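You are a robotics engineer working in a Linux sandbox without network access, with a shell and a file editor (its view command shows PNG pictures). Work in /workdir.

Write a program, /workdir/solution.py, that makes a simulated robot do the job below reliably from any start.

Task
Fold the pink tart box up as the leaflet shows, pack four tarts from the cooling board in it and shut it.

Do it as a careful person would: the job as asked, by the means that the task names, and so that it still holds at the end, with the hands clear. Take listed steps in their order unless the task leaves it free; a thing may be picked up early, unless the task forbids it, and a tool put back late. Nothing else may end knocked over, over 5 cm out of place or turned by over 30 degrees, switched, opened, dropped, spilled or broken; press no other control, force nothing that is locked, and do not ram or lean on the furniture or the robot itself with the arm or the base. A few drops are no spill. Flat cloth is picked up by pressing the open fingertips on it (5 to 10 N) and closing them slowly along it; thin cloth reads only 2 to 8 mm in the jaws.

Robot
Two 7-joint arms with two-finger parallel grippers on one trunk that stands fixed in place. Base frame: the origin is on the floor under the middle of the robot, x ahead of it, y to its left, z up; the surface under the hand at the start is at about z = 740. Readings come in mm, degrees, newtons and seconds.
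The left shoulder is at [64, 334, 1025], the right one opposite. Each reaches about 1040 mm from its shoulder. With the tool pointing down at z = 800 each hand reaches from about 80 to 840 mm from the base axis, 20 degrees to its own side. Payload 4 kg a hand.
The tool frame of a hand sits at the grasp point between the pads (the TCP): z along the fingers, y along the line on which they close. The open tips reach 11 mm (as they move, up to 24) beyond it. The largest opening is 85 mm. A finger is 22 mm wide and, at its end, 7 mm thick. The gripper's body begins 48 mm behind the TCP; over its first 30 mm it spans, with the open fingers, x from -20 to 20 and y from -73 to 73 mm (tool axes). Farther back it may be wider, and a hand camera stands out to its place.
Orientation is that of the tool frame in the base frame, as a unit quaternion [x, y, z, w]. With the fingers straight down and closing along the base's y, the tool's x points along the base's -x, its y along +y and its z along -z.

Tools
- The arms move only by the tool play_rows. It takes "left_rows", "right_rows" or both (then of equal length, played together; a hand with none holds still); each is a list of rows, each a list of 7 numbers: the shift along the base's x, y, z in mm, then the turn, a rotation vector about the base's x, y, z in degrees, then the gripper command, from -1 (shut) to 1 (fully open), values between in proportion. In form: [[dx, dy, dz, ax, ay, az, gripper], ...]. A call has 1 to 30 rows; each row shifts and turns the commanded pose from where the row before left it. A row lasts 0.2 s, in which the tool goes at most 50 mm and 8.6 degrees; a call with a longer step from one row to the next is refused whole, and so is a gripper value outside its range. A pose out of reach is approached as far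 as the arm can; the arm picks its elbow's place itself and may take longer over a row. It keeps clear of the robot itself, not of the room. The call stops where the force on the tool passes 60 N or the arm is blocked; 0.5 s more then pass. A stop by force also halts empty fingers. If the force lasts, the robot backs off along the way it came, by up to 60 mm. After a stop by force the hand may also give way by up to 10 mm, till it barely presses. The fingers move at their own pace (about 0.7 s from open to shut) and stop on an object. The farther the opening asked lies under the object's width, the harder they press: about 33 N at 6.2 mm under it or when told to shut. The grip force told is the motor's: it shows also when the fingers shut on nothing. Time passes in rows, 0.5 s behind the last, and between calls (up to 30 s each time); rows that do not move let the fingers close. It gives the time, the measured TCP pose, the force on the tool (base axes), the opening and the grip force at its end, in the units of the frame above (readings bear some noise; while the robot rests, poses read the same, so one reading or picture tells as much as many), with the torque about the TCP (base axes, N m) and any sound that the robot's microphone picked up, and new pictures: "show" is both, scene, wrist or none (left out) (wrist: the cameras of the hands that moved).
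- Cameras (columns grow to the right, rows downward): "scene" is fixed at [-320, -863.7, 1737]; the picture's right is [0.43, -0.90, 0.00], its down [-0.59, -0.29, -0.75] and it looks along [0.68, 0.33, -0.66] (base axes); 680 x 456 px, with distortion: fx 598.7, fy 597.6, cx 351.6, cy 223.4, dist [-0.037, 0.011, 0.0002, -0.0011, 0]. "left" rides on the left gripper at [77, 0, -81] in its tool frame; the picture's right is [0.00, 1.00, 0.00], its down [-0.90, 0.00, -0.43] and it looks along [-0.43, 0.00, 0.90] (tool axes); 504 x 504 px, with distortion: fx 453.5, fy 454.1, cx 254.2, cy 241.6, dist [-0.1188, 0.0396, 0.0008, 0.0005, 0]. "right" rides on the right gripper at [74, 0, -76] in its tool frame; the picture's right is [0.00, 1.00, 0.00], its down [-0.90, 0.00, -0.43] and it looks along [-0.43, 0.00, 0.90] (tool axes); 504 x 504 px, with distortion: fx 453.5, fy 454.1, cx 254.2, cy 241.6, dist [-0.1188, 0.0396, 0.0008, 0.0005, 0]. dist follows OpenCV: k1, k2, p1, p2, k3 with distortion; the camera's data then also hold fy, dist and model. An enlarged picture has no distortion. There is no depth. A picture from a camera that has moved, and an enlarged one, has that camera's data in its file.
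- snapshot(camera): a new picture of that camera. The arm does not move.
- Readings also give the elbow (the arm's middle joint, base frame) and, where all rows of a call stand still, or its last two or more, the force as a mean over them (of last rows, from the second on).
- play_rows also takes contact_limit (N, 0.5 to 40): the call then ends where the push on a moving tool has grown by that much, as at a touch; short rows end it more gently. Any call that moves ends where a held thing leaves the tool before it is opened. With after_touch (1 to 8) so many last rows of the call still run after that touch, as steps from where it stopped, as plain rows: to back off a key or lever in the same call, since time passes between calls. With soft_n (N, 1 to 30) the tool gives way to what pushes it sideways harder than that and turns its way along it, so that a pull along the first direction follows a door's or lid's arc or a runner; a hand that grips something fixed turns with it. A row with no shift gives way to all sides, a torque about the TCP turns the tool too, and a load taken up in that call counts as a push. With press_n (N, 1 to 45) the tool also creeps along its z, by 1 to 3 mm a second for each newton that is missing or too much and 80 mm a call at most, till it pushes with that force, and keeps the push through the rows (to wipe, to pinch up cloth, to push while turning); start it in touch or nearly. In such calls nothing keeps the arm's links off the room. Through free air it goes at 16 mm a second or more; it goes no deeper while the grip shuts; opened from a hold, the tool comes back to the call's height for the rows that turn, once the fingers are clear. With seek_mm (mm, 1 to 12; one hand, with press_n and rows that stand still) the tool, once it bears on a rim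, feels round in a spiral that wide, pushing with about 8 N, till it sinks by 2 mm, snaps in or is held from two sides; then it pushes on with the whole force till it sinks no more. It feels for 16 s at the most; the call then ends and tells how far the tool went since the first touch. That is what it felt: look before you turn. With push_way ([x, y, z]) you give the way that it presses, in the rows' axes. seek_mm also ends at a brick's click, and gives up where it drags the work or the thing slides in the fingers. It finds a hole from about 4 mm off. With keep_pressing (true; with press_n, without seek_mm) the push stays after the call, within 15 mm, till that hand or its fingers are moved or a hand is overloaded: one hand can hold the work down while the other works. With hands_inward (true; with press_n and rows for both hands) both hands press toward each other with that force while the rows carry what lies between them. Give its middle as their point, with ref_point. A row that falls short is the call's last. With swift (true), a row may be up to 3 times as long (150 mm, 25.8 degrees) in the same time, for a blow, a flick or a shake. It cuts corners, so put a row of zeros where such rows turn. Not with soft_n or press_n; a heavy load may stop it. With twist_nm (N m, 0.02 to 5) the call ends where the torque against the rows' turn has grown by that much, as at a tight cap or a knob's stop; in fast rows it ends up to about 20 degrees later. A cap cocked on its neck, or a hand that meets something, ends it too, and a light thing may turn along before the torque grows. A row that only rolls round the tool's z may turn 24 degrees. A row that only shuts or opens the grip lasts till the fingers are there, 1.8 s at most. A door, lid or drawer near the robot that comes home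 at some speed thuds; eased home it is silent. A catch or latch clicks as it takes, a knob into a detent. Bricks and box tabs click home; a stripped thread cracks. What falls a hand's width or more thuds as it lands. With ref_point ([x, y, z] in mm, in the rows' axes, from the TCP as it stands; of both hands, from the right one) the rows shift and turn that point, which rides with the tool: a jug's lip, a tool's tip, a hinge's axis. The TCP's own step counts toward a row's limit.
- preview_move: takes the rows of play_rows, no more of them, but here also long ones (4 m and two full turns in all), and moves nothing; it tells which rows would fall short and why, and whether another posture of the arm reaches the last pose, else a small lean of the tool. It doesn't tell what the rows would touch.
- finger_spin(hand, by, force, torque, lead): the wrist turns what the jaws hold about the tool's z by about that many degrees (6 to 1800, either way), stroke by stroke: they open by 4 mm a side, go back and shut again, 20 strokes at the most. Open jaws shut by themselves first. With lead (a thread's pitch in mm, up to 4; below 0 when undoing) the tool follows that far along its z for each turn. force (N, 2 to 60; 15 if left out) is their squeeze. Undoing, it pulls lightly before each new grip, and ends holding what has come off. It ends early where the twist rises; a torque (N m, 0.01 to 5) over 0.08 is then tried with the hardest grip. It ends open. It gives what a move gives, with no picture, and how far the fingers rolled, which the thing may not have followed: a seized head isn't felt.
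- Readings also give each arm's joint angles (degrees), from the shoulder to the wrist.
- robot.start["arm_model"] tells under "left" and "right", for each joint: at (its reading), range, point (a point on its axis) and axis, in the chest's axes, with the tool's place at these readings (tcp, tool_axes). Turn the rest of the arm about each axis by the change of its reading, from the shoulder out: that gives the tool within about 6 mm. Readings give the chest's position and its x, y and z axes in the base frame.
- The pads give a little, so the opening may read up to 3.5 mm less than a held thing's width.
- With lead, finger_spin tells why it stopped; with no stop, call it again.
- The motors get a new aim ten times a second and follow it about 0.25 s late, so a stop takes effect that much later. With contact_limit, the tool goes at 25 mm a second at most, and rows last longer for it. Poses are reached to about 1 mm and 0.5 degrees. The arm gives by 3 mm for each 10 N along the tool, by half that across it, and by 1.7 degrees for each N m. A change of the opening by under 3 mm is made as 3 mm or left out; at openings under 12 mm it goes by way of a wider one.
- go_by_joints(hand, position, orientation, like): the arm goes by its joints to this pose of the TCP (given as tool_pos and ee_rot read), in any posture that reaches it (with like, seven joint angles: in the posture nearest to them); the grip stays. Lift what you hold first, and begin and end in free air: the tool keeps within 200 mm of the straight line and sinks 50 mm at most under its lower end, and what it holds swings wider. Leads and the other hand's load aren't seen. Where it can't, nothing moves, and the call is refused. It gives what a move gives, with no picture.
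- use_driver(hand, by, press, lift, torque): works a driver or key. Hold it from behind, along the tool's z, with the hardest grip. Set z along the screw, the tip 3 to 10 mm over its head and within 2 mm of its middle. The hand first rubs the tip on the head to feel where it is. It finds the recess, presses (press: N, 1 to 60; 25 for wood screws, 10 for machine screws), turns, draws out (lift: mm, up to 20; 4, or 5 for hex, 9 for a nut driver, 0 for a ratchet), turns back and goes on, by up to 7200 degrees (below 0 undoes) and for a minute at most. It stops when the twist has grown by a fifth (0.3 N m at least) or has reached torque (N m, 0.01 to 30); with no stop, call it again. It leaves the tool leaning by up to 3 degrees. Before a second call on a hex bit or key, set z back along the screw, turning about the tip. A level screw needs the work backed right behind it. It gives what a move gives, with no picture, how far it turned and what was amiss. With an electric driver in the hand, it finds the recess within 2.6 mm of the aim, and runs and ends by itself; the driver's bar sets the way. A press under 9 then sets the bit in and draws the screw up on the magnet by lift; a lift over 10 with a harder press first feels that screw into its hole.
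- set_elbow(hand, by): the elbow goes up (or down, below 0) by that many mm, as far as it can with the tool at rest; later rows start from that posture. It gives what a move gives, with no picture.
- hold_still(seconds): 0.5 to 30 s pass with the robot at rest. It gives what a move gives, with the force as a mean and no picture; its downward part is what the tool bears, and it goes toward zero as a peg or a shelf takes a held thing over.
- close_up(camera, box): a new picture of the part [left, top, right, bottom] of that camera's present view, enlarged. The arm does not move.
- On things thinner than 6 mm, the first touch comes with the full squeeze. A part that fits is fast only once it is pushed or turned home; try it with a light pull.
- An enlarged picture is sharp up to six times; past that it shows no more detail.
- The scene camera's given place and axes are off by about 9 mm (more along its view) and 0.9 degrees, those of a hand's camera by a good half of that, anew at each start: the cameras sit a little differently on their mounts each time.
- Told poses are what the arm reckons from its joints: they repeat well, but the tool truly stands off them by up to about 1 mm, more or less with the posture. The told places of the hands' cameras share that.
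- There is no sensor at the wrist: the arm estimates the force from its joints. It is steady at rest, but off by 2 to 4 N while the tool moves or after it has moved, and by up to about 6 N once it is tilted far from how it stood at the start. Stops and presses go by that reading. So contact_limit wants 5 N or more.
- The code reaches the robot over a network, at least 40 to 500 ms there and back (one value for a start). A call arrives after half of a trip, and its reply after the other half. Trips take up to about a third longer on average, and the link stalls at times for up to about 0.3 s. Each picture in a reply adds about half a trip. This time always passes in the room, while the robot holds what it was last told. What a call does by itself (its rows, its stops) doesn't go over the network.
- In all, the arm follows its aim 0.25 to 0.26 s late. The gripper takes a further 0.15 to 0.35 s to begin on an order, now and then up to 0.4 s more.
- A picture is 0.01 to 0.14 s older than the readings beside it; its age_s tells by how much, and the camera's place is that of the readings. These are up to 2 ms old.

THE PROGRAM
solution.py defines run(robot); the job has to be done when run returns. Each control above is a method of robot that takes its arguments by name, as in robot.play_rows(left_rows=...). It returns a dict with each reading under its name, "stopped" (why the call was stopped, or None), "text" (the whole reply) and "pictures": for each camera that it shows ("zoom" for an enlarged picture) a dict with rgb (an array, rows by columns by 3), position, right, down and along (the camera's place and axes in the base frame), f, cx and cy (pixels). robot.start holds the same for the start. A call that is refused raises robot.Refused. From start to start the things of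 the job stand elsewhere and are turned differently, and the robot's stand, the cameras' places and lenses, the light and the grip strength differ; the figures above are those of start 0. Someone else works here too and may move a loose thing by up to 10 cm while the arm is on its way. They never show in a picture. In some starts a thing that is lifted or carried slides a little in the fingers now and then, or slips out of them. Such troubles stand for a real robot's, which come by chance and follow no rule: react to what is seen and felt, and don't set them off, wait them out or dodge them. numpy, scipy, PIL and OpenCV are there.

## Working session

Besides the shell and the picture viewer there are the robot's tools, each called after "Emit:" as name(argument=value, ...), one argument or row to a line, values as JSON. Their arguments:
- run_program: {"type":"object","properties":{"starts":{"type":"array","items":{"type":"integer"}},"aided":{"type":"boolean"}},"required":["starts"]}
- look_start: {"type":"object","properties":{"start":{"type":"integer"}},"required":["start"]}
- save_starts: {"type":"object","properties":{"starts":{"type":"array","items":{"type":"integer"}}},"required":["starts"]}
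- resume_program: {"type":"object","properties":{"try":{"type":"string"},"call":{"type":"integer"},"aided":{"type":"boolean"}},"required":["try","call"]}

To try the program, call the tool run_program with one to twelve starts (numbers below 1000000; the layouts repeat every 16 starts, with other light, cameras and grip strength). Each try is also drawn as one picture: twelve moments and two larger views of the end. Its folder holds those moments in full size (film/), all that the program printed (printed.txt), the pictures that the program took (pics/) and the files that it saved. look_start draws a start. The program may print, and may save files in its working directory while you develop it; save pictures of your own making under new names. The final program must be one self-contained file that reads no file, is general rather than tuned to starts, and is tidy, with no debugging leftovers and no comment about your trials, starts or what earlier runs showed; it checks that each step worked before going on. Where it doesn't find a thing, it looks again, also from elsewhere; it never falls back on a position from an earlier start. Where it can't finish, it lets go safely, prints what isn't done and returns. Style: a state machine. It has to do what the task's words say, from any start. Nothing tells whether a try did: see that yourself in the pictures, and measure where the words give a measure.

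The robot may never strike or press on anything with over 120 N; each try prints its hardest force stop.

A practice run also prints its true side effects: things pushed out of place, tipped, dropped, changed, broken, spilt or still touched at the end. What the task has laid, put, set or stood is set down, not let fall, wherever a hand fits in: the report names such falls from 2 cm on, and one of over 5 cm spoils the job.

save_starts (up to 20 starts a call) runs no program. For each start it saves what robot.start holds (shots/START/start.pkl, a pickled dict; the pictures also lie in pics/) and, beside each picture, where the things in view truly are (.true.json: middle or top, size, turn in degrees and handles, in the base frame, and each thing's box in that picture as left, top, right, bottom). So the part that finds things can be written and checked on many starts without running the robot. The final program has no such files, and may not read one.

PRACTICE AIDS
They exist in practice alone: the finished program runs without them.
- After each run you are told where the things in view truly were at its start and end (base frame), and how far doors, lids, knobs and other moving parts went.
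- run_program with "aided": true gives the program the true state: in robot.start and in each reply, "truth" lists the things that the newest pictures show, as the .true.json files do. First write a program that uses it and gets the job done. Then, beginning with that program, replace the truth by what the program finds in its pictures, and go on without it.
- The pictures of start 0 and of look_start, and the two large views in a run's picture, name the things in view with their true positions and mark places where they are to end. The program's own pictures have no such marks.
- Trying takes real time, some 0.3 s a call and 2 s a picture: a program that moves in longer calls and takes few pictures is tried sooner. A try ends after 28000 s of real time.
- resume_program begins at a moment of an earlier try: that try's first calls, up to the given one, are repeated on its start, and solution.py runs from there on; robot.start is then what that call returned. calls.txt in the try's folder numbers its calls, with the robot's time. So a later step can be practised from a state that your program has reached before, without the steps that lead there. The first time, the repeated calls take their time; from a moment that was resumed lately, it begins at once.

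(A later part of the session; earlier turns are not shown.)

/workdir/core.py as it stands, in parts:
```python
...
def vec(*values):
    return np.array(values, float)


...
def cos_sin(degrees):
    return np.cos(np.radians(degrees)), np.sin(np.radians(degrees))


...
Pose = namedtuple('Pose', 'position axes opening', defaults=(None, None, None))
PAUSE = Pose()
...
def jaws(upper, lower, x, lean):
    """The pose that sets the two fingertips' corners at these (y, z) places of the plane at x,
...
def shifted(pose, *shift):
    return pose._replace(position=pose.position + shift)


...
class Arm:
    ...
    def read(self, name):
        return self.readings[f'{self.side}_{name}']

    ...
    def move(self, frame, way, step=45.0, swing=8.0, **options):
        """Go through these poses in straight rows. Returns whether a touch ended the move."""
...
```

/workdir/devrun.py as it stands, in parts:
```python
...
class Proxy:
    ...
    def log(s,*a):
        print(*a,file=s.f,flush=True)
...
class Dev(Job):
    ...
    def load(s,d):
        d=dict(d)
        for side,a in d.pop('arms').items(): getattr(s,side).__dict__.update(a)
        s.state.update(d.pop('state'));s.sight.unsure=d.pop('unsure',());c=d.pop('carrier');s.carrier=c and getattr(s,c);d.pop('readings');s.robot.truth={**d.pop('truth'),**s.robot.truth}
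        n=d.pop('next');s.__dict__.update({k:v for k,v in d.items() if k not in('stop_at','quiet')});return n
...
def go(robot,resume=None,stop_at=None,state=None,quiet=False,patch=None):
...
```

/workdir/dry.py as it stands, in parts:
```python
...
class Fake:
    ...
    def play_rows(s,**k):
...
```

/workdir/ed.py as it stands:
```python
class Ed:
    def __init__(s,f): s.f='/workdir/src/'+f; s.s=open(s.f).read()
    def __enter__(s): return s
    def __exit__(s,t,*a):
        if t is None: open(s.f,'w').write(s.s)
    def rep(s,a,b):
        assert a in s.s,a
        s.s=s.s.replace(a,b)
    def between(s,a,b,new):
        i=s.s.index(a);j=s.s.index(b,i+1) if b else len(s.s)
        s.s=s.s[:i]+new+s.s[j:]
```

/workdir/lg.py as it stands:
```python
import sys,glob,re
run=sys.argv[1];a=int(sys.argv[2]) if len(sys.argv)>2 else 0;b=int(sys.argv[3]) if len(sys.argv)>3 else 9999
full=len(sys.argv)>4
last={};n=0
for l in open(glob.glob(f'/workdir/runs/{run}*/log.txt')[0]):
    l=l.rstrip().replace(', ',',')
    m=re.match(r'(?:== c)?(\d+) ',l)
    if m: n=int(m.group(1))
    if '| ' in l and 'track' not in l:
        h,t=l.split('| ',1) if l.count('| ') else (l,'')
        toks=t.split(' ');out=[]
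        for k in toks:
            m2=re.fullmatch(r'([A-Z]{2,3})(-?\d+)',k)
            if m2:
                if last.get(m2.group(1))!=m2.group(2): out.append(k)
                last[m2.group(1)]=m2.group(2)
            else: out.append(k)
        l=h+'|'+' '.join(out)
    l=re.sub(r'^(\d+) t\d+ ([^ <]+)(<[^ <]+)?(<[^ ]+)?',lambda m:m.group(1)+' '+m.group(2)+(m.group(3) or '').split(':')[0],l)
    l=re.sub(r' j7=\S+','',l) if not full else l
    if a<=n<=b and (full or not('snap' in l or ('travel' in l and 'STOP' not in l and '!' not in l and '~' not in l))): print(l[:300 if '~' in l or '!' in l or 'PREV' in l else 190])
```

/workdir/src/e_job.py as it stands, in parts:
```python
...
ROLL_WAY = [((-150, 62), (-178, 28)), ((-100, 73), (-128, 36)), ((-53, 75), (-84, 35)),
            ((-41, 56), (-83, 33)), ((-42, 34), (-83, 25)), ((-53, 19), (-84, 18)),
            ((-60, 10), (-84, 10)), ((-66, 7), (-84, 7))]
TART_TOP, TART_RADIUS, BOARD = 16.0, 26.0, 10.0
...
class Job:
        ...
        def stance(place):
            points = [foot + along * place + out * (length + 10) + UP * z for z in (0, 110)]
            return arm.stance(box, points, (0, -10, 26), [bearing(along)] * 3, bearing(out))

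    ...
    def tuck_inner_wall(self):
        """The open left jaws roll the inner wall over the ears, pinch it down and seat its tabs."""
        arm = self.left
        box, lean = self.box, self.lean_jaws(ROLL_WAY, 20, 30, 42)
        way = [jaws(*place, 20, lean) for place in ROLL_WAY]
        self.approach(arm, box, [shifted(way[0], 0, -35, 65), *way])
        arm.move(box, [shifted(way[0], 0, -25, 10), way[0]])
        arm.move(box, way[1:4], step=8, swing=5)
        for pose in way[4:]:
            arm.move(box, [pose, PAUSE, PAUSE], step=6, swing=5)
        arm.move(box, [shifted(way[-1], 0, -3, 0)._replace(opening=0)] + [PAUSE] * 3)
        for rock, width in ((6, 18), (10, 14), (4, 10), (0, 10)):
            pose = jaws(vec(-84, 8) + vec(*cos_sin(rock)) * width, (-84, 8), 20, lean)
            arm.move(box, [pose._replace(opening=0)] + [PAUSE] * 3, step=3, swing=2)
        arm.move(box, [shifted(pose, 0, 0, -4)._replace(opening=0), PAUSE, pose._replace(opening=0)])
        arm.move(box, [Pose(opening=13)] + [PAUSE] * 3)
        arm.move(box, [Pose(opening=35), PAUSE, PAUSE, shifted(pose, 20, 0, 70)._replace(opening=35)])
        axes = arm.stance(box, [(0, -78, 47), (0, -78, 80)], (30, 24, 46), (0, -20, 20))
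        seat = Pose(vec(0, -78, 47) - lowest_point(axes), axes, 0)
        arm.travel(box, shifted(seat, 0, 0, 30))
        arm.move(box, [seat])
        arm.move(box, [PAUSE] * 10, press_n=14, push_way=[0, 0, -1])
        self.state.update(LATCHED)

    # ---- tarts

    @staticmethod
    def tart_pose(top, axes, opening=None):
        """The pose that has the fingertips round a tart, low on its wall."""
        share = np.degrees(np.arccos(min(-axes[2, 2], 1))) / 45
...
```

```bash
cd /workdir
cat roll.py; python roll.py '066_start*' | cut -c1-250
```

```text
import sys,glob,re
for f in sorted(sum((glob.glob(f'runs/{a}/log.txt') for a in sys.argv[1:]),[])):
    print(f.split('/')[1]);k=0;L=open(f).read().splitlines()
    for i,l in enumerate(L):
        if re.match(r'\d+ t\d+ tuck_inner_wall',l):
            k+=1
            if 'tuck_inner' not in L[i-1] or 'approach' in L[i-1]: k=1
            g=lambda n:(re.search(r'\b'+n+r'(-?\d+)',l.split('|')[-1]) or [0,'0'])[1]
            m=re.search(r'tip\[([^\]]*)\] F\[([^\]]*)\] (w\S+)',l)
            if 2<=k<=7 or 'click' in l: print('  ',l.split()[0],m[1].replace(' ',''),m[2].replace(' ',''),m[3],*[n+g(n) for n in('FW','WT','IW','LS','RS','LFE','RFE')],'STOP'*('STOP' in l),'click'*l.count('click'))
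066_start16
   187 9.5,-66.5,51.4 0.9,-2.6,1.4 w48.4g0.0 FW91 WT60 IW12 LS87 RS85 LFE93 RFE95  
   188 9.2,-64.7,38.8 0.9,-3.8,2.6 w41.5g1.2 FW91 WT92 IW12 LS90 RS90 LFE93 RFE95  
   189 8.8,-68.3,31.2 3.7,-2.4,5.6 w29.6g2.4 FW91 WT98 IW31 LS90 RS91 LFE93 RFE93  
   190 9.6,-71.5,18.7 1.5,-2.2,2.6 w23.5g2.9 FW90 WT98 IW57 LS90 RS91 LFE91 RFE90  
   191 9.3,-72.8,18.4 4.2,-1.3,5.7 w21.5g16.5 FW89 WT95 IW63 LS90 RS91 LFE90 RFE90  
   192 9.3,-75.4,19.3 2.3,-0.6,4.8 w16.5g29.9 FW89 WT77 IW91 LS90 RS91 LFE90 RFE90  
   201 -10.2,-77.8,53.4 2.5,-1.1,-2.2 w0.0g31.0 FW89 WT81 IW98 LS90 RS90 LFE90 RFE90  clickclick
066_start17
   195 9.1,-65.7,52.4 -2.4,-4.2,2.3 w49.6g0.2 FW91 WT59 IW12 LS87 RS85 LFE94 RFE95  
   196 8.8,-64.9,40.0 2.3,-5.5,2.8 w42.9g1.2 FW91 WT90 IW13 LS89 RS89 LFE95 RFE95  
   197 8.4,-68.4,31.4 2.0,-3.9,7.2 w31.7g2.5 FW91 WT98 IW30 LS91 RS91 LFE93 RFE93  
   198 8.3,-71.4,21.3 1.1,-2.5,-1.0 w25.6g3.0 FW91 WT98 IW52 LS91 RS91 LFE92 RFE92 STOP 
   199 8.5,-73.4,21.1 1.2,-0.9,7.7 w22.1g10.2 FW90 WT97 IW59 LS91 RS91 LFE90 RFE90  
   200 8.4,-74.3,21.3 3.5,0.4,7.9 w21.1g20.1 FW88 WT96 IW62 LS91 RS91 LFE90 RFE90  
   229 9.6,-64.7,49.8 -0.4,-4.4,-0.6 w48.6g1.5 FW88 WT55 IW41 LS91 RS90 LFE90 RFE90  
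   230 8.8,-63.1,37.1 -1.8,-3.8,1.5 w42.2g1.4 FW90 WT65 IW45 LS90 RS90 LFE90 RFE90  
   231 8.6,-68.0,27.3 -0.0,-3.6,1.1 w30.7g2.0 FW90 WT82 IW56 LS90 RS90 LFE90 RFE90  
   232 8.8,-72.6,19.2 1.6,-3.1,-1.2 w22.4g2.8 FW90 WT93 IW65 LS90 RS90 LFE90 RFE90 STOP 
   233 10.9,-71.2,14.9 1.5,-1.6,-0.3 w25.6g2.8 FW89 WT90 IW66 LS90 RS90 LFE90 RFE90  
   234 10.9,-73.5,15.2 3.0,0.3,2.5 w21.1g7.8 FW89 WT87 IW76 LS90 RS90 LFE90 RFE90  
   239 9.8,-79.2,15.2 0.6,-2.0,0.8 w9.6g17.6 FW90 WT80 IW100 LS90 RS90 LFE90 RFE90  clickclick
066_start20
   190 9.0,-66.1,52.5 -1.6,-7.6,3.6 w50.0g0.2 FW91 WT58 IW12 LS86 RS85 LFE93 RFE95  
   191 9.1,-63.7,38.7 -0.0,-4.3,3.4 w44.0g0.6 FW91 WT93 IW12 LS90 RS90 LFE95 RFE95  
   192 8.5,-66.4,30.3 -0.5,-4.2,0.2 w32.3g2.1 FW91 WT98 IW31 LS91 RS91 LFE92 RFE92 STOP 
   193 10.0,-70.1,17.3 -0.9,-3.4,-1.9 w25.6g2.1 FW90 WT98 IW55 LS91 RS91 LFE90 RFE90 STOP 
   194 10.0,-71.5,17.4 3.0,-0.0,5.1 w23.7g10.2 FW89 WT97 IW59 LS91 RS91 LFE90 RFE90  
   195 9.7,-72.3,17.6 1.3,1.0,4.6 w22.4g16.9 FW88 WT96 IW63 LS91 RS91 LFE90 RFE90  
   225 9.5,-65.4,50.1 1.3,-6.7,-1.0 w48.0g0.8 FW86 WT56 IW55 LS90 RS90 LFE89 RFE89  
   226 10.0,-64.7,36.1 1.8,-5.7,0.2 w42.8g1.3 FW85 WT60 IW57 LS90 RS90 LFE89 RFE89  
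   227 10.3,-68.8,25.8 1.1,-7.4,0.4 w37.2g10.8 FW83 WT43 IW94 LS90 RS90 LFE89 RFE89  
   228 9.2,-71.9,16.4 0.3,-3.2,-2.8 w24.4g1.7 FW88 WT70 IW88 LS90 RS90 LFE90 RFE89  
   229 9.0,-75.2,14.1 -0.6,0.0,-0.1 w18.1g1.1 FW89 WT77 IW91 LS90 RS90 LFE90 RFE90  
   230 9.1,-78.1,14.4 -1.2,0.0,-0.6 w9.2g20.1 FW90 WT71 IW109 LS90 RS90 LFE90 RFE90  
   234 9.2,-78.6,13.7 -0.9,-0.5,-0.5 w9.7g19.8 FW90 WT80 IW100 LS90 RS90 LFE90 RFE90  clickclick
066_start21
   181 9.4,-65.5,51.5 -1.8,-0.2,2.9 w49.2g0.4 FW91 WT60 IW12 LS88 RS86 LFE90 RFE94  
   182 9.1,-65.6,41.1 -0.6,-0.2,1.8 w40.3g1.0 FW91 WT92 IW8 LS90 RS90 LFE90 RFE90 STOP 
   183 8.9,-67.9,27.2 -0.8,0.2,7.9 w32.3g2.5 FW91 WT98 IW34 LS90 RS90 LFE90 RFE90  
   184 10.4,-71.9,15.0 -1.3,0.4,1.1 w24.8g4.4 FW90 WT97 IW59 LS90 RS90 LFE90 RFE90 STOP 
   185 10.2,-73.3,15.2 1.9,2.8,5.9 w22.1g11.5 FW89 WT92 IW68 LS90 RS90 LFE90 RFE90  
   186 10.0,-74.6,15.4 1.3,4.4,4.5 w20.5g18.4 FW89 WT85 IW78 LS90 RS90 LFE90 RFE90  
   195 -9.5,-78.6,52.9 1.1,-0.2,2.2 w0.0g19.3 FW89 WT82 IW97 LS90 RS90 LFE90 RFE90  clickclick
066_start22
   174 10.1,-66.8,52.6 0.6,-2.5,0.7 w48.6g0.1 FW91 WT59 IW12 LS87 RS85 LFE95 RFE96  
   175 9.6,-64.5,40.3 0.4,-2.2,1.4 w43.5g0.6 FW91 WT90 IW12 LS89 RS89 LFE95 RFE95  
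   176 9.5,-67.7,30.7 1.8,-0.4,3.5 w31.7g5.5 FW91 WT98 IW30 LS91 RS91 LFE92 RFE92  
   177 8.9,-71.0,22.7 0.3,-0.8,-2.3 w25.6g2.6 FW91 WT98 IW50 LS91 RS91 LFE91 RFE91 STOP 
   178 8.7,-73.3,21.8 2.3,1.1,5.3 w21.8g10.6 FW90 WT97 IW59 LS91 RS91 LFE90 RFE90  
   179 8.7,-74.2,22.0 3.4,1.8,5.9 w20.5g23.4 FW88 WT96 IW63 LS91 RS91 LFE90 RFE90  
   220 10.6,-65.4,50.1 1.0,-0.8,-1.4 w47.4g0.1 FW54 WT54 IW63 LS91 RS90 LFE88 RFE87  
   221 10.0,-63.8,46.4 5.3,-1.3,9.4 w43.5g2.5 FW56 WT52 IW71 LS91 RS90 LFE88 RFE89  
   222 9.4,-61.4,48.8 12.7,3.3,21.6 w38.4g21.0 FW61 WT27 IW97 LS91 RS90 LFE92 RFE93  
   223 9.2,-61.0,49.1 17.8,6.4,30.0 w38.7g28.2 FW62 WT27 IW96 LS91 RS91 LFE95 RFE96  
   224 8.8,-61.1,49.1 19.0,8.5,32.8 w38.7g27.6 FW62 WT27 IW96 LS91 RS91 LFE96 RFE96  
   225 8.3,-61.4,49.0 18.7,10.0,32.5 w38.7g27.7 FW62 WT27 IW96 LS91 RS91 LFE94 RFE94  
   254 11.3,-66.6,50.0 -0.1,-0.9,-2.6 w48.0g0.8 FW55 WT54 IW59 LS92 RS89 LFE88 RFE87  
   255 10.7,-64.8,41.9 4.2,-0.8,2.2 w44.5g5.3 FW56 WT46 IW78 LS92 RS90 LFE88 RFE91  
   256 8.3,-63.3,41.3 6.5,2.0,10.2 w42.2g26.5 FW60 WT26 IW97 LS92 RS91 LFE90 RFE93  
   257 7.9,-63.1,41.4 12.0,5.9,19.0 w42.2g26.2 FW60 WT26 IW98 LS92 RS91 LFE92 RFE97  
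   258 7.7,-63.3,41.4 13.6,7.5,22.0 w42.2g26.2 FW60 WT26 IW98 LS92 RS91 LFE92 RFE97  
   259 7.3,-64.0,41.4 12.2,9.4,21.5 w42.2g26.5 FW60 WT26 IW98 LS92 RS91 LFE90 RFE95  
066_start23
   202 9.1,-65.8,52.4 0.5,-4.2,2.2 w48.8g1.0 FW91 WT58 IW12 LS87 RS85 LFE92 RFE95  
   203 9.3,-63.9,39.4 1.4,-2.9,3.3 w42.5g0.1 FW91 WT91 IW12 LS89 RS90 LFE93 RFE95  
   204 8.2,-67.8,31.3 2.8,-1.9,8.8 w30.0g2.2 FW91 WT98 IW31 LS90 RS91 LFE92 RFE93  
   205 8.2,-71.1,20.0 -0.4,-1.1,5.4 w23.8g3.3 FW90 WT98 IW56 LS90 RS91 LFE90 RFE90  
   206 8.5,-72.6,20.0 -0.6,-0.9,5.6 w21.4g15.3 FW89 WT97 IW61 LS90 RS91 LFE90 RFE90  
   207 8.4,-73.9,20.4 0.7,-0.3,9.3 w18.7g30.4 FW89 WT87 IW76 LS90 RS91 LFE90 RFE90  
   216 -9.8,-78.1,52.6 2.4,-1.3,0.8 w0.0g27.3 FW89 WT81 IW98 LS90 RS90 LFE90 RFE90  clickclick
066_start25
   201 10.1,-65.9,51.7 -1.5,-2.7,3.1 w48.8g0.1 FW91 WT61 IW12 LS87 RS86 LFE93 RFE94  
   202 10.2,-64.2,38.9 -0.6,-1.8,3.0 w42.8g0.5 FW91 WT92 IW12 LS90 RS90 LFE93 RFE95  
   203 9.7,-67.3,29.3 0.6,-1.5,5.4 w31.6g1.5 FW91 WT98 IW33 LS90 RS91 LFE92 RFE93  
   204 9.2,-71.6,22.2 -0.9,-0.2,-0.3 w23.6g3.5 FW91 WT98 IW55 LS90 RS91 LFE91 RFE91 STOP 
   205 8.9,-73.0,22.0 5.1,1.5,9.8 w21.6g12.3 FW89 WT97 IW59 LS90 RS91 LFE90 RFE90  
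   206 8.7,-74.1,22.2 3.6,2.8,9.6 w19.6g28.6 FW89 WT93 IW67 LS90 RS91 LFE90 RFE90  
   215 -10.2,-78.0,53.1 0.7,1.2,0.8 w0.0g27.0 FW89 WT83 IW96 LS90 RS91 LFE90 RFE90  clickclick
066_start30
   185 9.4,-66.6,54.1 0.5,-2.0,3.9 w49.2g0.5 FW91 WT56 IW12 LS87 RS84 LFE99 RFE96  
   186 10.8,-65.0,37.0 -3.0,-0.8,1.4 w42.0g3.8 FW91 WT84 IW22 LS88 RS88 LFE95 RFE95 STOP 
   187 9.4,-69.5,30.4 0.6,1.1,2.2 w31.2g2.3 FW91 WT98 IW31 LS91 RS91 LFE93 RFE93 STOP 
   188 8.6,-72.9,20.7 -1.7,0.9,2.2 w24.8g4.2 FW90 WT97 IW53 LS91 RS91 LFE91 RFE91 STOP 
   189 8.5,-74.8,20.8 1.2,0.7,11.0 w21.6g11.9 FW90 WT97 IW60 LS91 RS91 LFE90 RFE90  
   190 8.3,-75.6,20.8 4.4,1.2,12.0 w20.8g23.6 FW88 WT95 IW63 LS91 RS90 LFE90 RFE90  
   231 10.4,-65.0,49.6 1.9,-1.3,0.2 w48.0g0.2 FW58 WT54 IW63 LS90 RS89 LFE88 RFE87  
   232 9.5,-63.3,44.3 3.7,0.2,13.0 w43.2g3.1 FW61 WT51 IW72 LS90 RS90 LFE89 RFE89  
   233 9.2,-64.5,46.3 1.5,-0.5,3.8 w33.5g4.9 FW66 WT37 IW87 LS91 RS90 LFE88 RFE92 STOP 
   234 8.4,-62.7,46.9 13.2,4.8,31.3 w33.5g8.8 FW68 WT36 IW88 LS91 RS91 LFE91 RFE94  
   235 7.8,-62.0,46.5 18.3,6.0,39.7 w30.4g25.8 FW71 WT22 IW103 LS91 RS91 LFE89 RFE91  
   236 7.2,-62.1,46.3 19.5,9.2,43.2 w30.4g25.3 FW72 WT22 IW103 LS91 RS91 LFE89 RFE89  
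   266 10.1,-65.3,49.4 -0.2,-0.5,-0.3 w47.6g0.7 FW65 WT38 IW69 LS92 RS89 LFE89 RFE88  
   267 9.6,-64.4,38.0 1.6,0.6,4.3 w43.2g3.5 FW65 WT38 IW85 LS92 RS90 LFE89 RFE88  
   268 9.2,-63.1,35.5 4.1,6.0,9.8 w40.8g24.4 FW70 WT15 IW108 LS92 RS90 LFE89 RFE88  
   269 8.8,-62.9,35.1 8.0,8.3,20.5 w41.2g24.6 FW71 WT14 IW109 LS92 RS90 LFE90 RFE89  
   270 8.5,-62.9,35.0 8.2,10.5,23.1 w41.2g24.4 FW71 WT15 IW109 LS92 RS91 LFE90 RFE89  
   271 8.1,-63.0,34.9 8.6,12.7,23.1 w41.2g24.8 FW72 WT15 IW109 LS92 RS91 LFE89 RFE89  
066_start34
   284 10.5,-66.0,50.9 -2.0,-4.1,2.5 w48.8g0.5 FW91 WT61 IW12 LS89 RS85 LFE94 RFE95  
   285 10.5,-64.8,37.2 -1.4,-3.3,4.6 w43.2g1.5 FW91 WT94 IW13 LS90 RS90 LFE95 RFE94  
   286 11.0,-68.6,27.0 0.8,-3.0,5.2 w30.7g2.2 FW91 WT98 IW37 LS91 RS91 LFE93 RFE93  
   287 10.4,-71.8,19.3 -1.7,-1.6,-1.1 w24.0g3.4 FW91 WT98 IW56 LS91 RS91 LFE92 RFE91 STOP 
   288 10.4,-73.6,19.3 2.0,-1.6,11.6 w22.1g14.5 FW89 WT97 IW61 LS91 RS91 LFE90 RFE90  
   289 10.3,-74.6,19.2 2.2,0.6,10.4 w20.3g28.6 FW88 WT91 IW69 LS91 RS91 LFE90 RFE90  
   300 -10.0,-76.9,51.8 2.6,-1.9,14.6 w0.0g26.1 FW91 WT81 IW98 LS91 RS90 LFE90 RFE90  clickclick
066_start42
   201 9.3,-65.7,53.0 -1.9,-3.5,1.9 w49.9g0.2 FW91 WT58 IW12 LS86 RS85 LFE95 RFE95  
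   202 9.5,-62.9,38.3 1.0,-0.7,3.8 w43.5g3.5 FW91 WT88 IW16 LS89 RS89 LFE93 RFE93  
   203 9.3,-68.6,29.4 -0.0,-1.7,4.7 w31.3g5.1 FW91 WT97 IW35 LS90 RS90 LFE91 RFE91  
   204 8.9,-72.8,23.2 2.5,-2.7,9.0 w22.3g4.5 FW91 WT98 IW55 LS90 RS90 LFE90 RFE90  
   205 8.5,-73.4,22.1 3.5,0.8,10.2 w21.5g14.0 FW90 WT97 IW58 LS90 RS90 LFE90 RFE90  
   206 8.4,-74.2,22.4 3.9,1.3,12.1 w20.9g21.4 FW89 WT96 IW61 LS90 RS90 LFE90 RFE90  
   235 10.4,-65.5,49.5 1.2,-2.0,0.3 w48.7g1.3 FW86 WT55 IW54 LS90 RS90 LFE89 RFE89  
   236 11.0,-64.0,35.1 0.1,-1.8,1.0 w42.3g1.1 FW89 WT59 IW56 LS90 RS90 LFE90 RFE90  
   237 11.1,-68.9,25.0 0.4,-2.0,3.4 w30.4g1.4 FW88 WT74 IW68 LS90 RS90 LFE90 RFE90  
   238 11.2,-71.9,15.8 0.0,-1.8,3.1 w23.2g3.9 FW89 WT82 IW78 LS90 RS90 LFE90 RFE90  
   239 10.7,-74.6,12.1 0.5,1.5,1.1 w19.7g2.9 FW88 WT80 IW87 LS90 RS90 LFE90 RFE90 STOP 
   240 10.7,-78.9,12.5 1.1,-0.8,1.7 w9.3g19.3 FW90 WT72 IW109 LS90 RS90 LFE90 RFE90  
   249 -9.3,-78.7,53.1 0.8,-1.5,1.4 w0.0g17.6 FW89 WT82 IW97 LS90 RS90 LFE90 RFE90  clickclick
066_start45
   193 10.3,-66.0,52.5 0.1,-2.1,4.7 w49.5g0.0 FW91 WT59 IW12 LS87 RS85 LFE94 RFE95  
   194 10.1,-64.2,38.3 2.8,-1.6,5.3 w43.2g0.7 FW91 WT93 IW11 LS90 RS90 LFE94 RFE95  
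   195 9.2,-68.3,31.1 1.6,0.3,1.9 w31.5g3.1 FW91 WT98 IW30 LS90 RS91 LFE92 RFE93 STOP 
   196 8.4,-72.4,20.1 1.4,0.9,0.8 w23.5g2.9 FW91 WT98 IW55 LS90 RS91 LFE91 RFE91 STOP 
   197 8.4,-73.4,20.1 2.5,1.4,10.0 w22.5g11.4 FW90 WT97 IW58 LS90 RS91 LFE90 RFE90  
   198 8.1,-74.5,20.2 2.8,3.0,10.9 w20.8g22.9 FW88 WT95 IW64 LS90 RS91 LFE90 RFE90  
   207 -9.8,-77.5,52.6 3.0,-0.0,3.9 w0.0g18.9 FW89 WT82 IW97 LS90 RS90 LFE90 RFE90  clickclick
066_start47
   188 9.5,-65.1,50.6 -1.5,-5.3,3.3 w49.2g0.3 FW91 WT61 IW12 LS83 RS84 LFE100 RFE103  
   189 8.9,-63.3,38.0 -0.2,-1.9,6.0 w43.1g1.0 FW91 WT61 IW51 LS85 RS85 LFE96 RFE96  
   190 9.4,-66.7,26.3 -1.2,1.0,3.8 w31.5g0.2 FW90 WT70 IW68 LS87 RS87 LFE93 RFE93  
   191 9.9,-71.2,17.1 -1.6,-0.4,3.3 w24.3g1.0 FW88 WT79 IW78 LS88 RS88 LFE90 RFE89  
   192 10.0,-73.5,13.6 -1.6,1.1,2.0 w19.2g4.7 FW88 WT81 IW85 LS88 RS88 LFE90 RFE90 STOP 
   193 10.1,-77.9,14.1 0.2,0.5,2.4 w9.1g28.3 FW90 WT70 IW110 LS88 RS88 LFE90 RFE90  
   203 -9.4,-77.2,52.3 1.3,-1.6,14.7 w0.0g26.2 FW90 WT80 IW99 LS89 RS89 LFE90 RFE90  clickclick
```

```bash
cd /workdir && python lg.py 066_start22 179 222 full | grep -v "touches:721\|lift_elbow" | sed 's/ j7=[^ ]*//' | cut -c1-175; sed -n 150,224p src/b_sight.py
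```

```text
179 tuck_inner_wall:1363<roll_front L4 tip[8.7,-74.2,22.0] F[3.4,1.8,5.9] w20.5g23.4 |box[-1.2,-0.7] -0.5 FW88 WT96 IW63
180 tuck_inner_wall:1366<roll_front L6 tip[8.7,-76.4,22.4] F[1.8,-1.0,4.2] w16.6g27.9 |box[-1.2,-0.7] -0.5 WT82 IW84
181 tuck_inner_wall:1366<roll_front L5 tip[8.6,-77.9,23.0] F[0.7,-1.0,3.6] w14.1g21.2 |box[-1.2,-0.7] -0.5 FW89 WT74 IW98
182 tuck_inner_wall:1366<roll_front L6 tip[8.2,-77.9,22.6] F[2.3,0.2,5.5] w13.4g20.6 |box[-1.2,-0.7] -0.5 WT73
183 tuck_inner_wall:1366<roll_front L5 tip[8.4,-77.6,22.1] F[0.8,0.6,5.5] w13.4g21.2 |box[-1.2,-0.7] -0.5 FW90 WT72 IW100
184 tuck_inner_wall:1367<roll_front L3 tip[8.4,-77.6,22.1] F[1.3,0.0,6.0] w13.4g20.4 |box[-1.2,-0.7] -0.5
185 tuck_inner_wall:1368<roll_front L4 tip[7.8,-78.1,22.6] F[0.7,-0.3,-2.4] w13.1g0.2 |box[-1.2,-0.7] -0.5 WT70 IW108
186 tuck_inner_wall:1369<roll_front L5 tip[31.0,-79.4,85.3] F[2.0,0.3,-0.9] w35.2g0.0 |box[-1.2,-0.7] -0.5
187 travel:761<tuck_inner_wall L2 tip[-9.0,-77.1,82.1] F[1.7,-1.4,-1.9] w0.0g20.3 |box[-1.2,-0.7] -0.5
188 tuck_inner_wall:1373<roll_front L1 tip[-9.5,-79.1,53.5] F[1.7,-1.9,-0.7] w0.0g21.3 |box[-1.2,-0.7] -0.5
189 tuck_inner_wall:1374<roll_front L10 tip[-10.6,-79.2,52.6] F[8.7,-2.2,13.3] w0.0g20.6 |box[-1.2,-0.7] -0.5 IW107
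190 rise:805<look L3 tip[-8.7,-78.2,93.2] F[-0.6,0.4,-1.5] w0.0g21.0 |box[-1.2,-0.7] -0.5
191 travel:761<look L5 tip[123.5,-40.5,195.3] F[2.6,-1.9,-3.0] w84.8g0.1 |box[-1.2,-0.7] -0.5
192 look:1075<working_on snap left |box[-1.2,-0.7] -0.5
   track True 0.94 3.7s err[-0.4,0.7,0.4] -0.4 WT30/70 IW96/107 | est FW90 WT30 IW96
FAILURE roll_front the tabs did not click into their slots
193 rise:805<withdraw R5 tip[15.0,42.5,159.7] F[-1.6,-0.0,-2.1] w0.0g22.9 |box[0.9,2.2] -0.4 FW52 WT54 IW64 LFE88 RS90 RFE87
194 travel:761<park R6 tip[-19.3,234.8,245.2] F[-1.9,0.3,0.0] w0.0g22.5 |box[0.9,2.2] -0.4
195 travel:761<park L3 tip[183.9,-70.4,141.4] F[1.3,1.0,-3.1] w84.8g0.0 |box[0.9,2.2] -0.4
== c195 t396 roll_front err[0.9,2.2,0.4] -0.4 FW90/52 WT30/54 IW96/64 RFE90/87 edge 51,35 |
196 travel:761<look R6 tip[-65.8,46.2,213.6] F[-3.0,0.4,-1.1] w84.8g0.0 |box[0.9,2.2] -0.4
197 look:1075<hold snap right |box[0.9,2.2] -0.4
   track True 0.70 1.7s err[-0.7,0.0,0.4] -0.4 FW91/52 WT30/54 IW96/64 RFE90/87 | est
199 travel:761<approach R4 tip[11.6,36.7,95.5] F[-2.4,-0.9,-1.3] w0.0g22.7 |box[-0.7,0.0] -0.4
201 press_down:1193<hold R6 tip[10.3,37.5,3.8] F[4.5,7.9,33.3] w0.0g17.6 |box[-0.7,0.0] -0.4 IW63
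202 press_down:1195<hold R3 tip[10.3,37.5,3.7] F[1.0,2.8,33.2] w0.0g18.4 |box[-0.7,0.0] -0.4
203 travel:761<look L3 tip[123.8,-60.0,193.8] F[1.9,-1.4,-2.2] w84.8g0.0 |box[-0.7,0.0] -0.4
204 look:1075<roll_front snap left |box[-0.7,0.0] -0.4
   track True 0.66 1.7s err[-0.7,25.4,0.4] -0.4 FW91/52 WT30/54 IW96/63 RFE90/87 | est
FAILURE roll_front the box has slid under the holding fingers
205 rise:805<withdraw R5 tip[13.6,65.6,159.6] F[-1.6,1.0,-0.3] w0.0g22.5 |box[-0.1,26.2] -0.4
206 travel:761<park R6 tip[-20.0,235.2,245.8] F[-1.4,-0.4,-0.9] w0.0g22.3 |box[-0.1,26.2] -0.4
207 travel:761<park L3 tip[183.1,-69.9,141.0] F[1.4,-1.4,-2.9] w84.8g0.2 |box[-0.1,26.2] -0.4
== c207 t419 roll_front err[-0.1,26.2,0.4] -0.4 FW91/52 WT30/54 IW96/63 RFE90/87 edge 51,35 |
208 travel:761<look R6 tip[-65.7,44.9,213.4] F[-2.1,0.0,-0.5] w84.8g0.1 |box[-0.1,26.2] -0.4
209 look:1075<hold snap right |box[-0.1,26.2] -0.4
   track True 0.60 1.8s err[-0.8,22.8,0.4] -0.5 FW90/52 WT29/54 IW96/63 RFE90/87 | est
211 travel:761<approach R4 tip[10.8,37.7,96.1] F[-3.0,0.5,0.0] w0.0g22.0 |box[-0.8,22.8] -0.5
213 press_down:1193<hold R6 tip[11.0,36.3,3.7] F[4.2,9.5,34.0] w0.0g17.8 |box[-0.8,22.8] -0.5
214 press_down:1195<hold R3 tip[10.9,36.2,3.8] F[2.2,4.2,32.0] w0.0g18.1 |box[-0.8,22.8] -0.5
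215 travel:761<look L3 tip[123.6,-60.2,194.0] F[2.2,-0.4,-2.8] w84.8g0.1 |box[-0.8,22.8] -0.5
216 look:1075<roll_front snap left |box[-0.8,22.8] -0.5
   track True 0.70 1.8s err[-0.7,24.3,0.4] -0.4 FW88/52 WT29/54 IW96/63 RFE90/87 | est
218 travel:761<approach L8 tip[11.1,-204.4,114.4] F[1.3,-2.2,0.0] w44.5g0.1 |box[-0.7,24.3] -0.4
219 tuck_inner_wall:1359<roll_front L3 tip[11.2,-169.4,49.2] F[0.0,-1.6,-2.1] w44.5g0.0 |box[-0.7,24.3] -0.4
220 tuck_inner_wall:1360<roll_front L18 tip[10.6,-65.4,50.1] F[1.0,-0.8,-1.4] w47.4g0.1 |box[-0.7,24.3] -0.4 FW54
221 tuck_inner_wall:1362<roll_front L6 tip[10.0,-63.8,46.4] F[5.3,-1.3,9.4] w43.5g2.5 |box[-1.3,23.5] -0.4 FW56 WT52 IW71 RFE89
222 tuck_inner_wall:1362<roll_front L5 tip[9.4,-61.4,48.8] F[12.7,3.3,21.6] w38.4g21.0 |box[-1.3,23.5] -0.4 FW61 WT27 IW97 LFE92 RFE93
        self.unsure = ()

    @property
    def box(self):
        return Frame([self.state[key] for key in 'xyz'], self.state['yaw'])

    def measure(self, view, reach, panels=tuple(PANELS)):
        """Pair the model's contours with the steps in pinkness up to reach pixels away."""
        view.mount(self.state)
        wanted = np.array([name in panels for name in PANELS])[self.card.owner]
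        chosen, pixels, normals = self.card.contours(
            Card.placements(self.state), view, np.flatnonzero(wanted))
        offsets = np.arange(-reach - 1.5, reach + 1.6, 0.5)
        line = pixels[:, None] + normals[:, None] * offsets[:, None]
        amount, share = view.sample(view.pinkness, line), view.sample(view.pink, line)
        drop, offsets = amount[:, :-4] - amount[:, 4:], offsets[2:-2]
        merit = ((share[:, :-4] - share[:, 4:] + drop / 60)
                 * np.exp(-0.5 * (offsets / (0.8 * reach)) ** 2))
        best = offsets[merit.argmax(1)][:, None]
        weights = np.maximum(drop, 0) ** 2 * (np.abs(offsets - best) <= 1.5) + 1e-9
        shift = (weights * offsets).sum(1) / weights.sum(1)
        found = merit.max(1, initial=0) > 0.3
        return chosen[found], (pixels + normals * shift[:, None])[found], normals[found], len(found)

    def misfit(self, state, views, pairs):
        placements, parts = Card.placements(state), []
        for view, (chosen, pixels, normals, _) in zip(views, pairs):
            view.mount(state)
            points = self.card.edge_points(placements, chosen)[0]
            parts.append(((view.project(points) - pixels) * normals).sum(1))
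        return np.concatenate(parts)

    def fit(self, views, spreads, reaches=(10, 6, 3, 2)):
        """Adjust the named parts of the state, each held to its present value by its spread.
        Returns for each view the share of the model's contour that is found in place."""
        names = list(spreads)
        prior = np.array([self.state.setdefault(name, 0.0) for name in names])
        stiffness = np.array([spreads[name] for name in names], float) ** -2
        for reach in reaches:
            pairs = [self.measure(view, reach) for view in views]
            errors = self.misfit(self.state, views, pairs)
            slopes = np.stack([
                self.misfit({**self.state, name: self.state[name] + 0.01}, views, pairs) - errors
                for name in names], 1) / 0.01
            now, step = np.array([self.state[name] for name in names]), np.zeros(len(names))
            for _ in range(6):
                weighted = slopes.T * 0.2 / (1 + ((errors + slopes @ step) * 4 / reach) ** 2)
                step = np.linalg.solve(weighted @ slopes + np.diag(stiffness),
                                       stiffness * (prior - now) - weighted @ errors)
            self.state.update(zip(names, now + step))
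        return [float((np.abs(self.misfit(self.state, [view], [pair])) < 1.5).sum()
                      / max(pair[3], 40)) for view, pair in zip(views, pairs)]

    def cover(self, view):
        """By how many pixels the pink outweighs the rest within the model's outline."""
        inside = np.zeros(view.clear.shape, np.uint8)
        for panel, axes, shift in zip(PANELS.values(), *Card.placements(self.state)):
            pixels = view.project(panel.outline @ axes.T[:2] + axes[:, 2] * CARD / 2 + shift, 25)
            if (pixels != OFF_PICTURE).all():
                cv2.fillPoly(inside, [np.round(pixels).astype(np.int32)], 1)
        return float(view.evidence[inside > 0].sum())

    def scan(self, view, ranges):
        """Set these hinges to the angles, out of their ranges, that explain the picture best."""
        panels, expected = carried_by(ranges), tuple(self.state[name] for name in ranges)

        def merit(angles):
            self.state.update(zip(ranges, angles))
            pair = self.measure(view, 3, panels)
            close = np.exp(-0.5 * (self.misfit(self.state, [view], [pair]) / 2.5) ** 2).sum()
            return close - 0.4 * pair[3] + self.cover(view) / 150

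        choices = [expected, *itertools.product(*ranges.values())]
        self.state.update(zip(ranges, max(choices, key=merit)))
```

```bash
cd /workdir && for s in 22 30 42 17 20 23 25 34 47; do echo $s $(grep "^== .*roll_front" runs/066_start$s/log.txt | head -1 | cut -d' ' -f2) $(grep -n "tuck_inner_wall" runs/066_start$s/log.txt | head -1 | cut -d' ' -f1,2); done
cat >> devrun.py <<'E'
def auto(robot,run,call=None,**k):
    """resume from the newest state pickle of the try whose joint readings at its start match"""
    import glob,os
    best=None
    for f in glob.glob(f'/workdir/runs/{run}_start*/state_*.pkl'):
        n=int(f[-8:-4])
        if not 100<n<(call or 999): continue
        d=pickle.load(open(f,'rb'))['readings']
        e=abs(d['clock']-robot.start['clock'])+np.abs(np.array(d['left_joint angles'])-robot.start['left_joint angles']).sum()
        if best is None or e<best[0]: best=e,f.split('/')[-2],n
    print('resumed',best)
    go(robot,resume=best[1:],**k)
E
cat > solution.py <<'E'
import sys;sys.path.insert(0,'/workdir')
import numpy as np
def run(robot):
    def row(r,g,n=1,**k):
        a=robot.play_rows(left_rows=[list(r)+[g/42.6-1]]+[[0]*6+[g/42.6-1]]*(n-1),**k)
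        print(r,g,a['clock'],a['left_tool_pos'],a['left_force'],a['left_torque'],a['left_width'],a['left_finger_force'],a['stopped'],[k for k in a if k not in seen]);return a
    seen=set(robot.start)|{'text','stopped','pictures'}
    s=robot.start;print(s['left_tool_pos'],s['left_force'],s['left_width'])
    row([0]*6,0,3)
    a=row([0]*6,13,4);print(a['text'][:900])
    row([0]*6,13,4)
    row([0,0,-0.5,0,0,0],13,3)
    row([0]*6,20,4)
    row([0,0,-0.5,0,0,0],20,3)
    row([0,0,1,0,0,0],20,3)
E
```

```text
22 c148 187:172 t353
30 c159 199:183 t380
42 c175 217:199 t410
17 c169 211:193 t389
20 c165 204:188 t384
23 c176 218:200 t403
25 c175 217:199 t480
34 c209 311:282 t564
47 c161 202:186 t388
```

Emit:
resume_program(
  try="066_start22",
  call=184,
)

```text
start 22: the program ran to its end; ended at 385 s after 7 calls; force stops 0; side effects: tart box is still touched; picture: runs/067_start22/film.png
truly, at the start (base frame, mm): pink tart box middle [612.0, -343.0, 741.0], turned 134.0 degrees; tart middle [917.0, -282.0, 759.0], turned -81.0 degrees; pink tart box inside top [610.0, -344.0, 743.0], turned 134.0 degrees; tart middle [882.0, -207.0, 759.0], turned -118.0 degrees; tart middle [953.0, -357.0, 759.0], turned -44.0 degrees; tart middle [846.0, -132.0, 759.0], turned -155.0 degrees; pink tart box right back ear middle [470.0, -344.0, 741.0], turned to 0.0 degrees (shut 90.0, open 0.0); pink tart box back wall middle [537.0, -415.0, 741.0], turned to -0.0 degrees (shut 90.0, open 0.0); pink tart box right lid wing middle [403.0, -421.0, 741.0], turned to 0.0 degrees (shut 90.0, open 0.0); pink tart box lid middle [467.0, -483.0, 741.0], turned to 0.0 degrees (shut 90.0, open 0.0); pink tart box right side middle [543.0, -272.0, 741.0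], turned to 0.0 degrees (shut 90.0, open 0.0); pink tart box left back ear middle [606.0, -484.0, 741.0], turned to 0.0 degrees (shut 90.0, open 0.0); pink tart box left lid wing middle [526.0, -548.0, 741.0], turned to 0.0 degrees (shut 90.0, open 0.0); pink tart box lid flap middle [399.0, -547.0, 741.0], turned to 0.0 degrees (shut 90.0, open 0.0); pink tart box left side middle [680.0, -413.0, 741.0], turned to 0.0 degrees (shut 90.0, open 0.0); pink tart box front wall middle [686.0, -271.0, 741.0], turned to -0.0 degrees (shut 90.0, open 0.0)
truly, at the end (base frame, mm): pink tart box middle [557.0, -283.0, 741.0], turned 131.0 degrees; tart middle [917.0, -282.0, 759.0], turned -81.0 degrees; pink tart box inside top [556.0, -284.0, 743.0], turned 131.0 degrees; tart middle [882.0, -207.0, 759.0], turned -118.0 degrees; tart middle [953.0, -357.0, 759.0], turned -44.0 degrees; tart middle [846.0, -132.0, 759.0], turned -155.0 degrees; pink tart box inner wall middle [613.0, -234.0, 766.0], turned to 108.0 degrees (shut 90.0, open 0.0); pink tart box front wall middle [618.0, -229.0, 763.0], turned to 89.7 degrees (shut 90.0, open 0.0); pink tart box wall top middle [616.0, -231.0, 786.0], turned to 69.8 degrees (shut 90.0, open 0.0); pink tart box right back ear middle [464.0, -296.0, 763.0], turned to 89.6 degrees (shut 90.0, open 0.0); pink tart box back wall middle [479.0, -351.0, 741.0], turned to 0.3 degrees (shut 90.0, open 0.0); pink tart box left back ear middle [533.0, -373.0, 763.0], turned to 92.7 degrees (shut 90.0, open 0.0); pink tart box right side middle [507.0, -225.0, 763.0], turned to 90.6 degrees (shut 90.0, open 0.0); pink tart box left side middle [607.0, -340.0, 763.0], turned to 90.6 degrees (shut 90.0, open 0.0); pink tart box lid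 middle [406.0, -416.0, 742.0], turned to -0.3 degrees (shut 90.0, open 0.0); pink tart box left lid wing middle [462.0, -484.0, 742.0], turned to 0.0 degrees (shut 90.0, open 0.0)
truly, parts that move: pink tart box right back ear turns from 90 (shut) to 0 (open) degrees: 0 at the start, -57.3 to 156.2 on the way, 89.6 at the end; pink tart box back wall turns from 90 (shut) to 0 (open) degrees: -0 at the start, -0 to 0.4 on the way, 0.3 at the end; pink tart box right lid wing turns from 90 (shut) to 0 (open) degrees: 0 at the start, 0 to 0 on the way, -0 at the end; pink tart box lid turns from 90 (shut) to 0 (open) degrees: 0 at the start, -0.3 to 0 on the way, -0.3 at the end; pink tart box right side turns from 90 (shut) to 0 (open) degrees: 0 at the start, 0 to 154.4 on the way, 90.6 at the end; pink tart box left back ear turns from 90 (shut) to 0 (open) degrees: 0 at the start, -66.2 to 159.8 on the way, 92.7 at the end; pink tart box left lid wing turns from 90 (shut) to 0 (open) degrees: 0 at the start, 0 to 0 on the way, 0 at the end; pink tart box lid flap turns from 90 (shut) to 0 (open) degrees: 0 at the start, 0 to 0 on the way, 0 at the end
[599.2, -214.2, 781.9] [-0.9, 1.0, 6.0] 13.4
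[0, 0, 0, 0, 0, 0] 0 376.1 [599.2, -214.2, 781.9] [-0.8, 0.8, 5.8] [-0.53, 0.24, 0.05] 13.1 20.2 None ['left_mean force', 'right_mean force']
[0, 0, 0, 0, 0, 0] 13 378.3 [600.0, -214.2, 782.2] [0.0, 1.0, -2.4] [-0.39, 0.05, -0.09] 13.1 0.0 None ['left_mean force', 'right_mean force']
clock: 378.3
left_tool_pos: [600.0, -214.2, 782.2]
left_ee_rot: [0.873, -0.386, 0.269, 0.129]
left_force: [0.0, 1.0, -2.4]
left_mean force: [0.25, 1.1, -2.22]
left_torque: [-0.39, 0.05, -0.09]
left_width: 13.1
left_finger_force: 0.0
left_joint angles: [33.7, 60.4, -20.4, 73.1, 42.7, 17.1, -28.7]
left_elbow: [367.0, 133.2, 1235.0]
right_tool_pos: [519.3, -304.1, 767.1]
right_ee_rot: [0.91, -0.397, -0.013, -0.123]
right_force: [-2.1, -1.3, 33.4]
right_mean force: [-1.94, -1.36, 33.41]
right_still pressing with: 34
right_torque: [0.04, -0.04, 0.13]
right_width: 0.0
right_finger_force: 17.9
right_joint angles: [-12.2, 42.4, -8.7, 107.7, -17.1, 28.4, -26.3]
right_elbow: [336.2, -395.1, 1336.0]
left joints allow a turn about the tool's z of: [220.0, -230.0]
chest position: [-0.5, 0.4, 1024.8]
chest axes: [[1.0, 0.0, 0.0006], [0.0, 1.0, -0.0003], [-0.0006, 0.0003, 1.0]]
[0, 0, 0, 0, 0, 0] 13 379.7 [599.6, -213.9, 781.8] [0.1, 0.9, -2.3] [-0.35, 0.03, -0.04] 13.1 0.1 None ['left_mean force', 'right_mean force']
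[0, 0, -0.5, 0, 0, 0] 13 380.9 [598.0, -211.8, 773.9] [0.7, 1.9, -2.0] [-0.34, 0.19, -0.13] 13.1 0.1 None ['left_mean force', 'right_mean force']
[0, 0, 0, 0, 0, 0] 20 382.7 [598.4, -212.0, 773.3] [0.4, 2.2, -1.8] [-0.35, 0.16, -0.15] 19.8 0.1 None ['left_mean force', 'right_mean force']
[0, 0, -0.5, 0, 0, 0] 20 383.9 [598.4, -212.0, 773.3] [0.4, 2.2, -1.8] [-0.3, 0.14, -0.15] 19.8 0.0 None ['left_mean force', 'right_mean force']
[0, 0, 1, 0, 0, 0] 20 385.1 [598.1, -211.6, 773.8] [0.7, 2.1, -2.0] [-0.35, 0.15, -0.19] 19.8 0.0 None ['left_mean force', 'right_mean force']
```

```bash
cd /workdir
python - <<'E'
from ed import Ed
with Ed('e_job.py') as e:
    e.between("""        arm.move(box, way[1:4], step=8, swing=5)
""","""        axes = arm.stance(box, [(0, -78, 47), (0, -78, 80)]""","""        arm.move(box, way[1:4], step=8, swing=5)
        for pose in way[4:]:
            arm.move(box, [pose, PAUSE, PAUSE], step=6, swing=5)

        def pinching(z, width, rock=0):
            return jaws(vec(-84, z) + vec(*cos_sin(rock)) * width, (-84, z), 20, lean)._replace(opening=0)

        arm.move(box, [pinching(20, 18)] + [PAUSE] * 3)
        for rock in ((18, 6), (14, 10), (10, 4), (10, 0)):
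            arm.move(box, [pinching(20, *rock)] + [PAUSE] * 3, step=3, swing=2)
        for _ in range(4):
            loose = max(arm.read('width') + 5, 15)
            arm.move(box, [Pose(opening=loose)] + [PAUSE] * 3)
            arm.move(box, [pinching(7, loose - 5)._replace(opening=loose), PAUSE], step=5)
            arm.move(box, [pinching(7, 10)] + [PAUSE] * 4)
            for rock in (8, 0):
                arm.move(box, [pinching(7, 10, rock)] + [PAUSE] * 3, step=3, swing=2)
            if arm.read('width') < FLAT_PINCH:
                break
        arm.move(box, [Pose(opening=13)] + [PAUSE] * 3)
        arm.move(box, [Pose(opening=35), PAUSE, PAUSE, shifted(pinching(77, 10), 20, 0, 0)._replace(opening=35)])
""")
    e.rep("""((-41, 56), (-83, 33)), ((-42, 34), (-83, 25)), ((-53, 19), (-84, 18)),
            ((-60, 10), (-84, 10)), ((-66, 7), (-84, 7))]""","""((-41, 56), (-83, 33)), ((-42, 34), (-83, 25)), ((-53, 21), (-84, 19)),
            ((-61, 18), (-84, 17))]
FLAT_PINCH = 10.4""")
E
grep -n "axes = arm.stance(box, \[(0, -78, 47)" src/e_job.py; sed -n '/def tuck_inner_wall/,/---- tarts/p' src/e_job.py
cat > roll.py <<'E'
import sys,glob,re
for f in sorted(sum((glob.glob(f'runs/{a}/log.txt') for a in sys.argv[1].split()),[])):
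    print(f.split('/')[1]);k=0;L=open(f).read().splitlines();lo=int(sys.argv[2]) if len(sys.argv)>2 else 3
    for i,l in enumerate(L):
        if re.match(r'\d+ t\d+ tuck_inner_wall',l):
            k+=1
            if 'approach' in L[i-1]: k=1
            g=lambda n:(re.search(r'\b'+n+r'(-?\d+)',l.split('|')[-1]) or [0,'0'])[1]
            m=re.search(r'tip\[([^\]]*)\] F\[([^\]]*)\] (w\S+)',l)
            if lo<=k or 'click' in l: print('  ',l.split()[0],m[1].replace(' ',''),m[2].replace(' ',''),m[3],*[n+g(n) for n in('FW','WT','IW')],'STOP'*('STOP' in l),'click'*l.count('click'))
E
cat > solution.py <<'E'
import sys;sys.path.insert(0,'/workdir')
from devrun import auto
def run(robot): auto(robot,'066',quiet=True,stop_at='fold_back_wall')
E
python dry.py | grep -i "roll"
```

```text
424:        axes = arm.stance(box, [(0, -78, 47), (0, -78, 80)], (30, 24, 46), (0, -20, 20))
    def tuck_inner_wall(self):
        """The open left jaws roll the inner wall over the ears, pinch it down and seat its tabs."""
        arm = self.left
        box, lean = self.box, self.lean_jaws(ROLL_WAY, 20, 30, 42)
        way = [jaws(*place, 20, lean) for place in ROLL_WAY]
        self.approach(arm, box, [shifted(way[0], 0, -35, 65), *way])
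        arm.move(box, [shifted(way[0], 0, -25, 10), way[0]])
        arm.move(box, way[1:4], step=8, swing=5)
        for pose in way[4:]:
            arm.move(box, [pose, PAUSE, PAUSE], step=6, swing=5)

        def pinching(z, width, rock=0):
            return jaws(vec(-84, z) + vec(*cos_sin(rock)) * width, (-84, z), 20, lean)._replace(opening=0)

        arm.move(box, [pinching(20, 18)] + [PAUSE] * 3)
        for rock in ((18, 6), (14, 10), (10, 4), (10, 0)):
            arm.move(box, [pinching(20, *rock)] + [PAUSE] * 3, step=3, swing=2)
        for _ in range(4):
            loose = max(arm.read('width') + 5, 15)
            arm.move(box, [Pose(opening=loose)] + [PAUSE] * 3)
            arm.move(box, [pinching(7, loose - 5)._replace(opening=loose), PAUSE], step=5)
            arm.move(box, [pinching(7, 10)] + [PAUSE] * 4)
            for rock in (8, 0):
                arm.move(box, [pinching(7, 10, rock)] + [PAUSE] * 3, step=3, swing=2)
            if arm.read('width') < FLAT_PINCH:
                break
        arm.move(box, [Pose(opening=13)] + [PAUSE] * 3)
        arm.move(box, [Pose(opening=35), PAUSE, PAUSE, shifted(pinching(77, 10), 20, 0, 0)._replace(opening=35)])
        axes = arm.stance(box, [(0, -78, 47), (0, -78, 80)], (30, 24, 46), (0, -20, 20))
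        seat = Pose(vec(0, -78, 47) - lowest_point(axes), axes, 0)
        arm.travel(box, shifted(seat, 0, 0, 30))
        arm.move(box, [seat])
        arm.move(box, [PAUSE] * 10, press_n=14, push_way=[0, 0, -1])
        self.state.update(LATCHED)

    # ---- tarts
   roll_front/hold l span 357..693 hands 35 column 175 j6 52 card 65 plate 162 link 124
   roll_front/raise_wall:front wall l span 261..363 hands 96 column 487 j6 51 card 69 plate 192 link 363
   roll_front/working_on l span 261..408 hands 30 column 429 j6 51 card 58 plate 240 link 250
```

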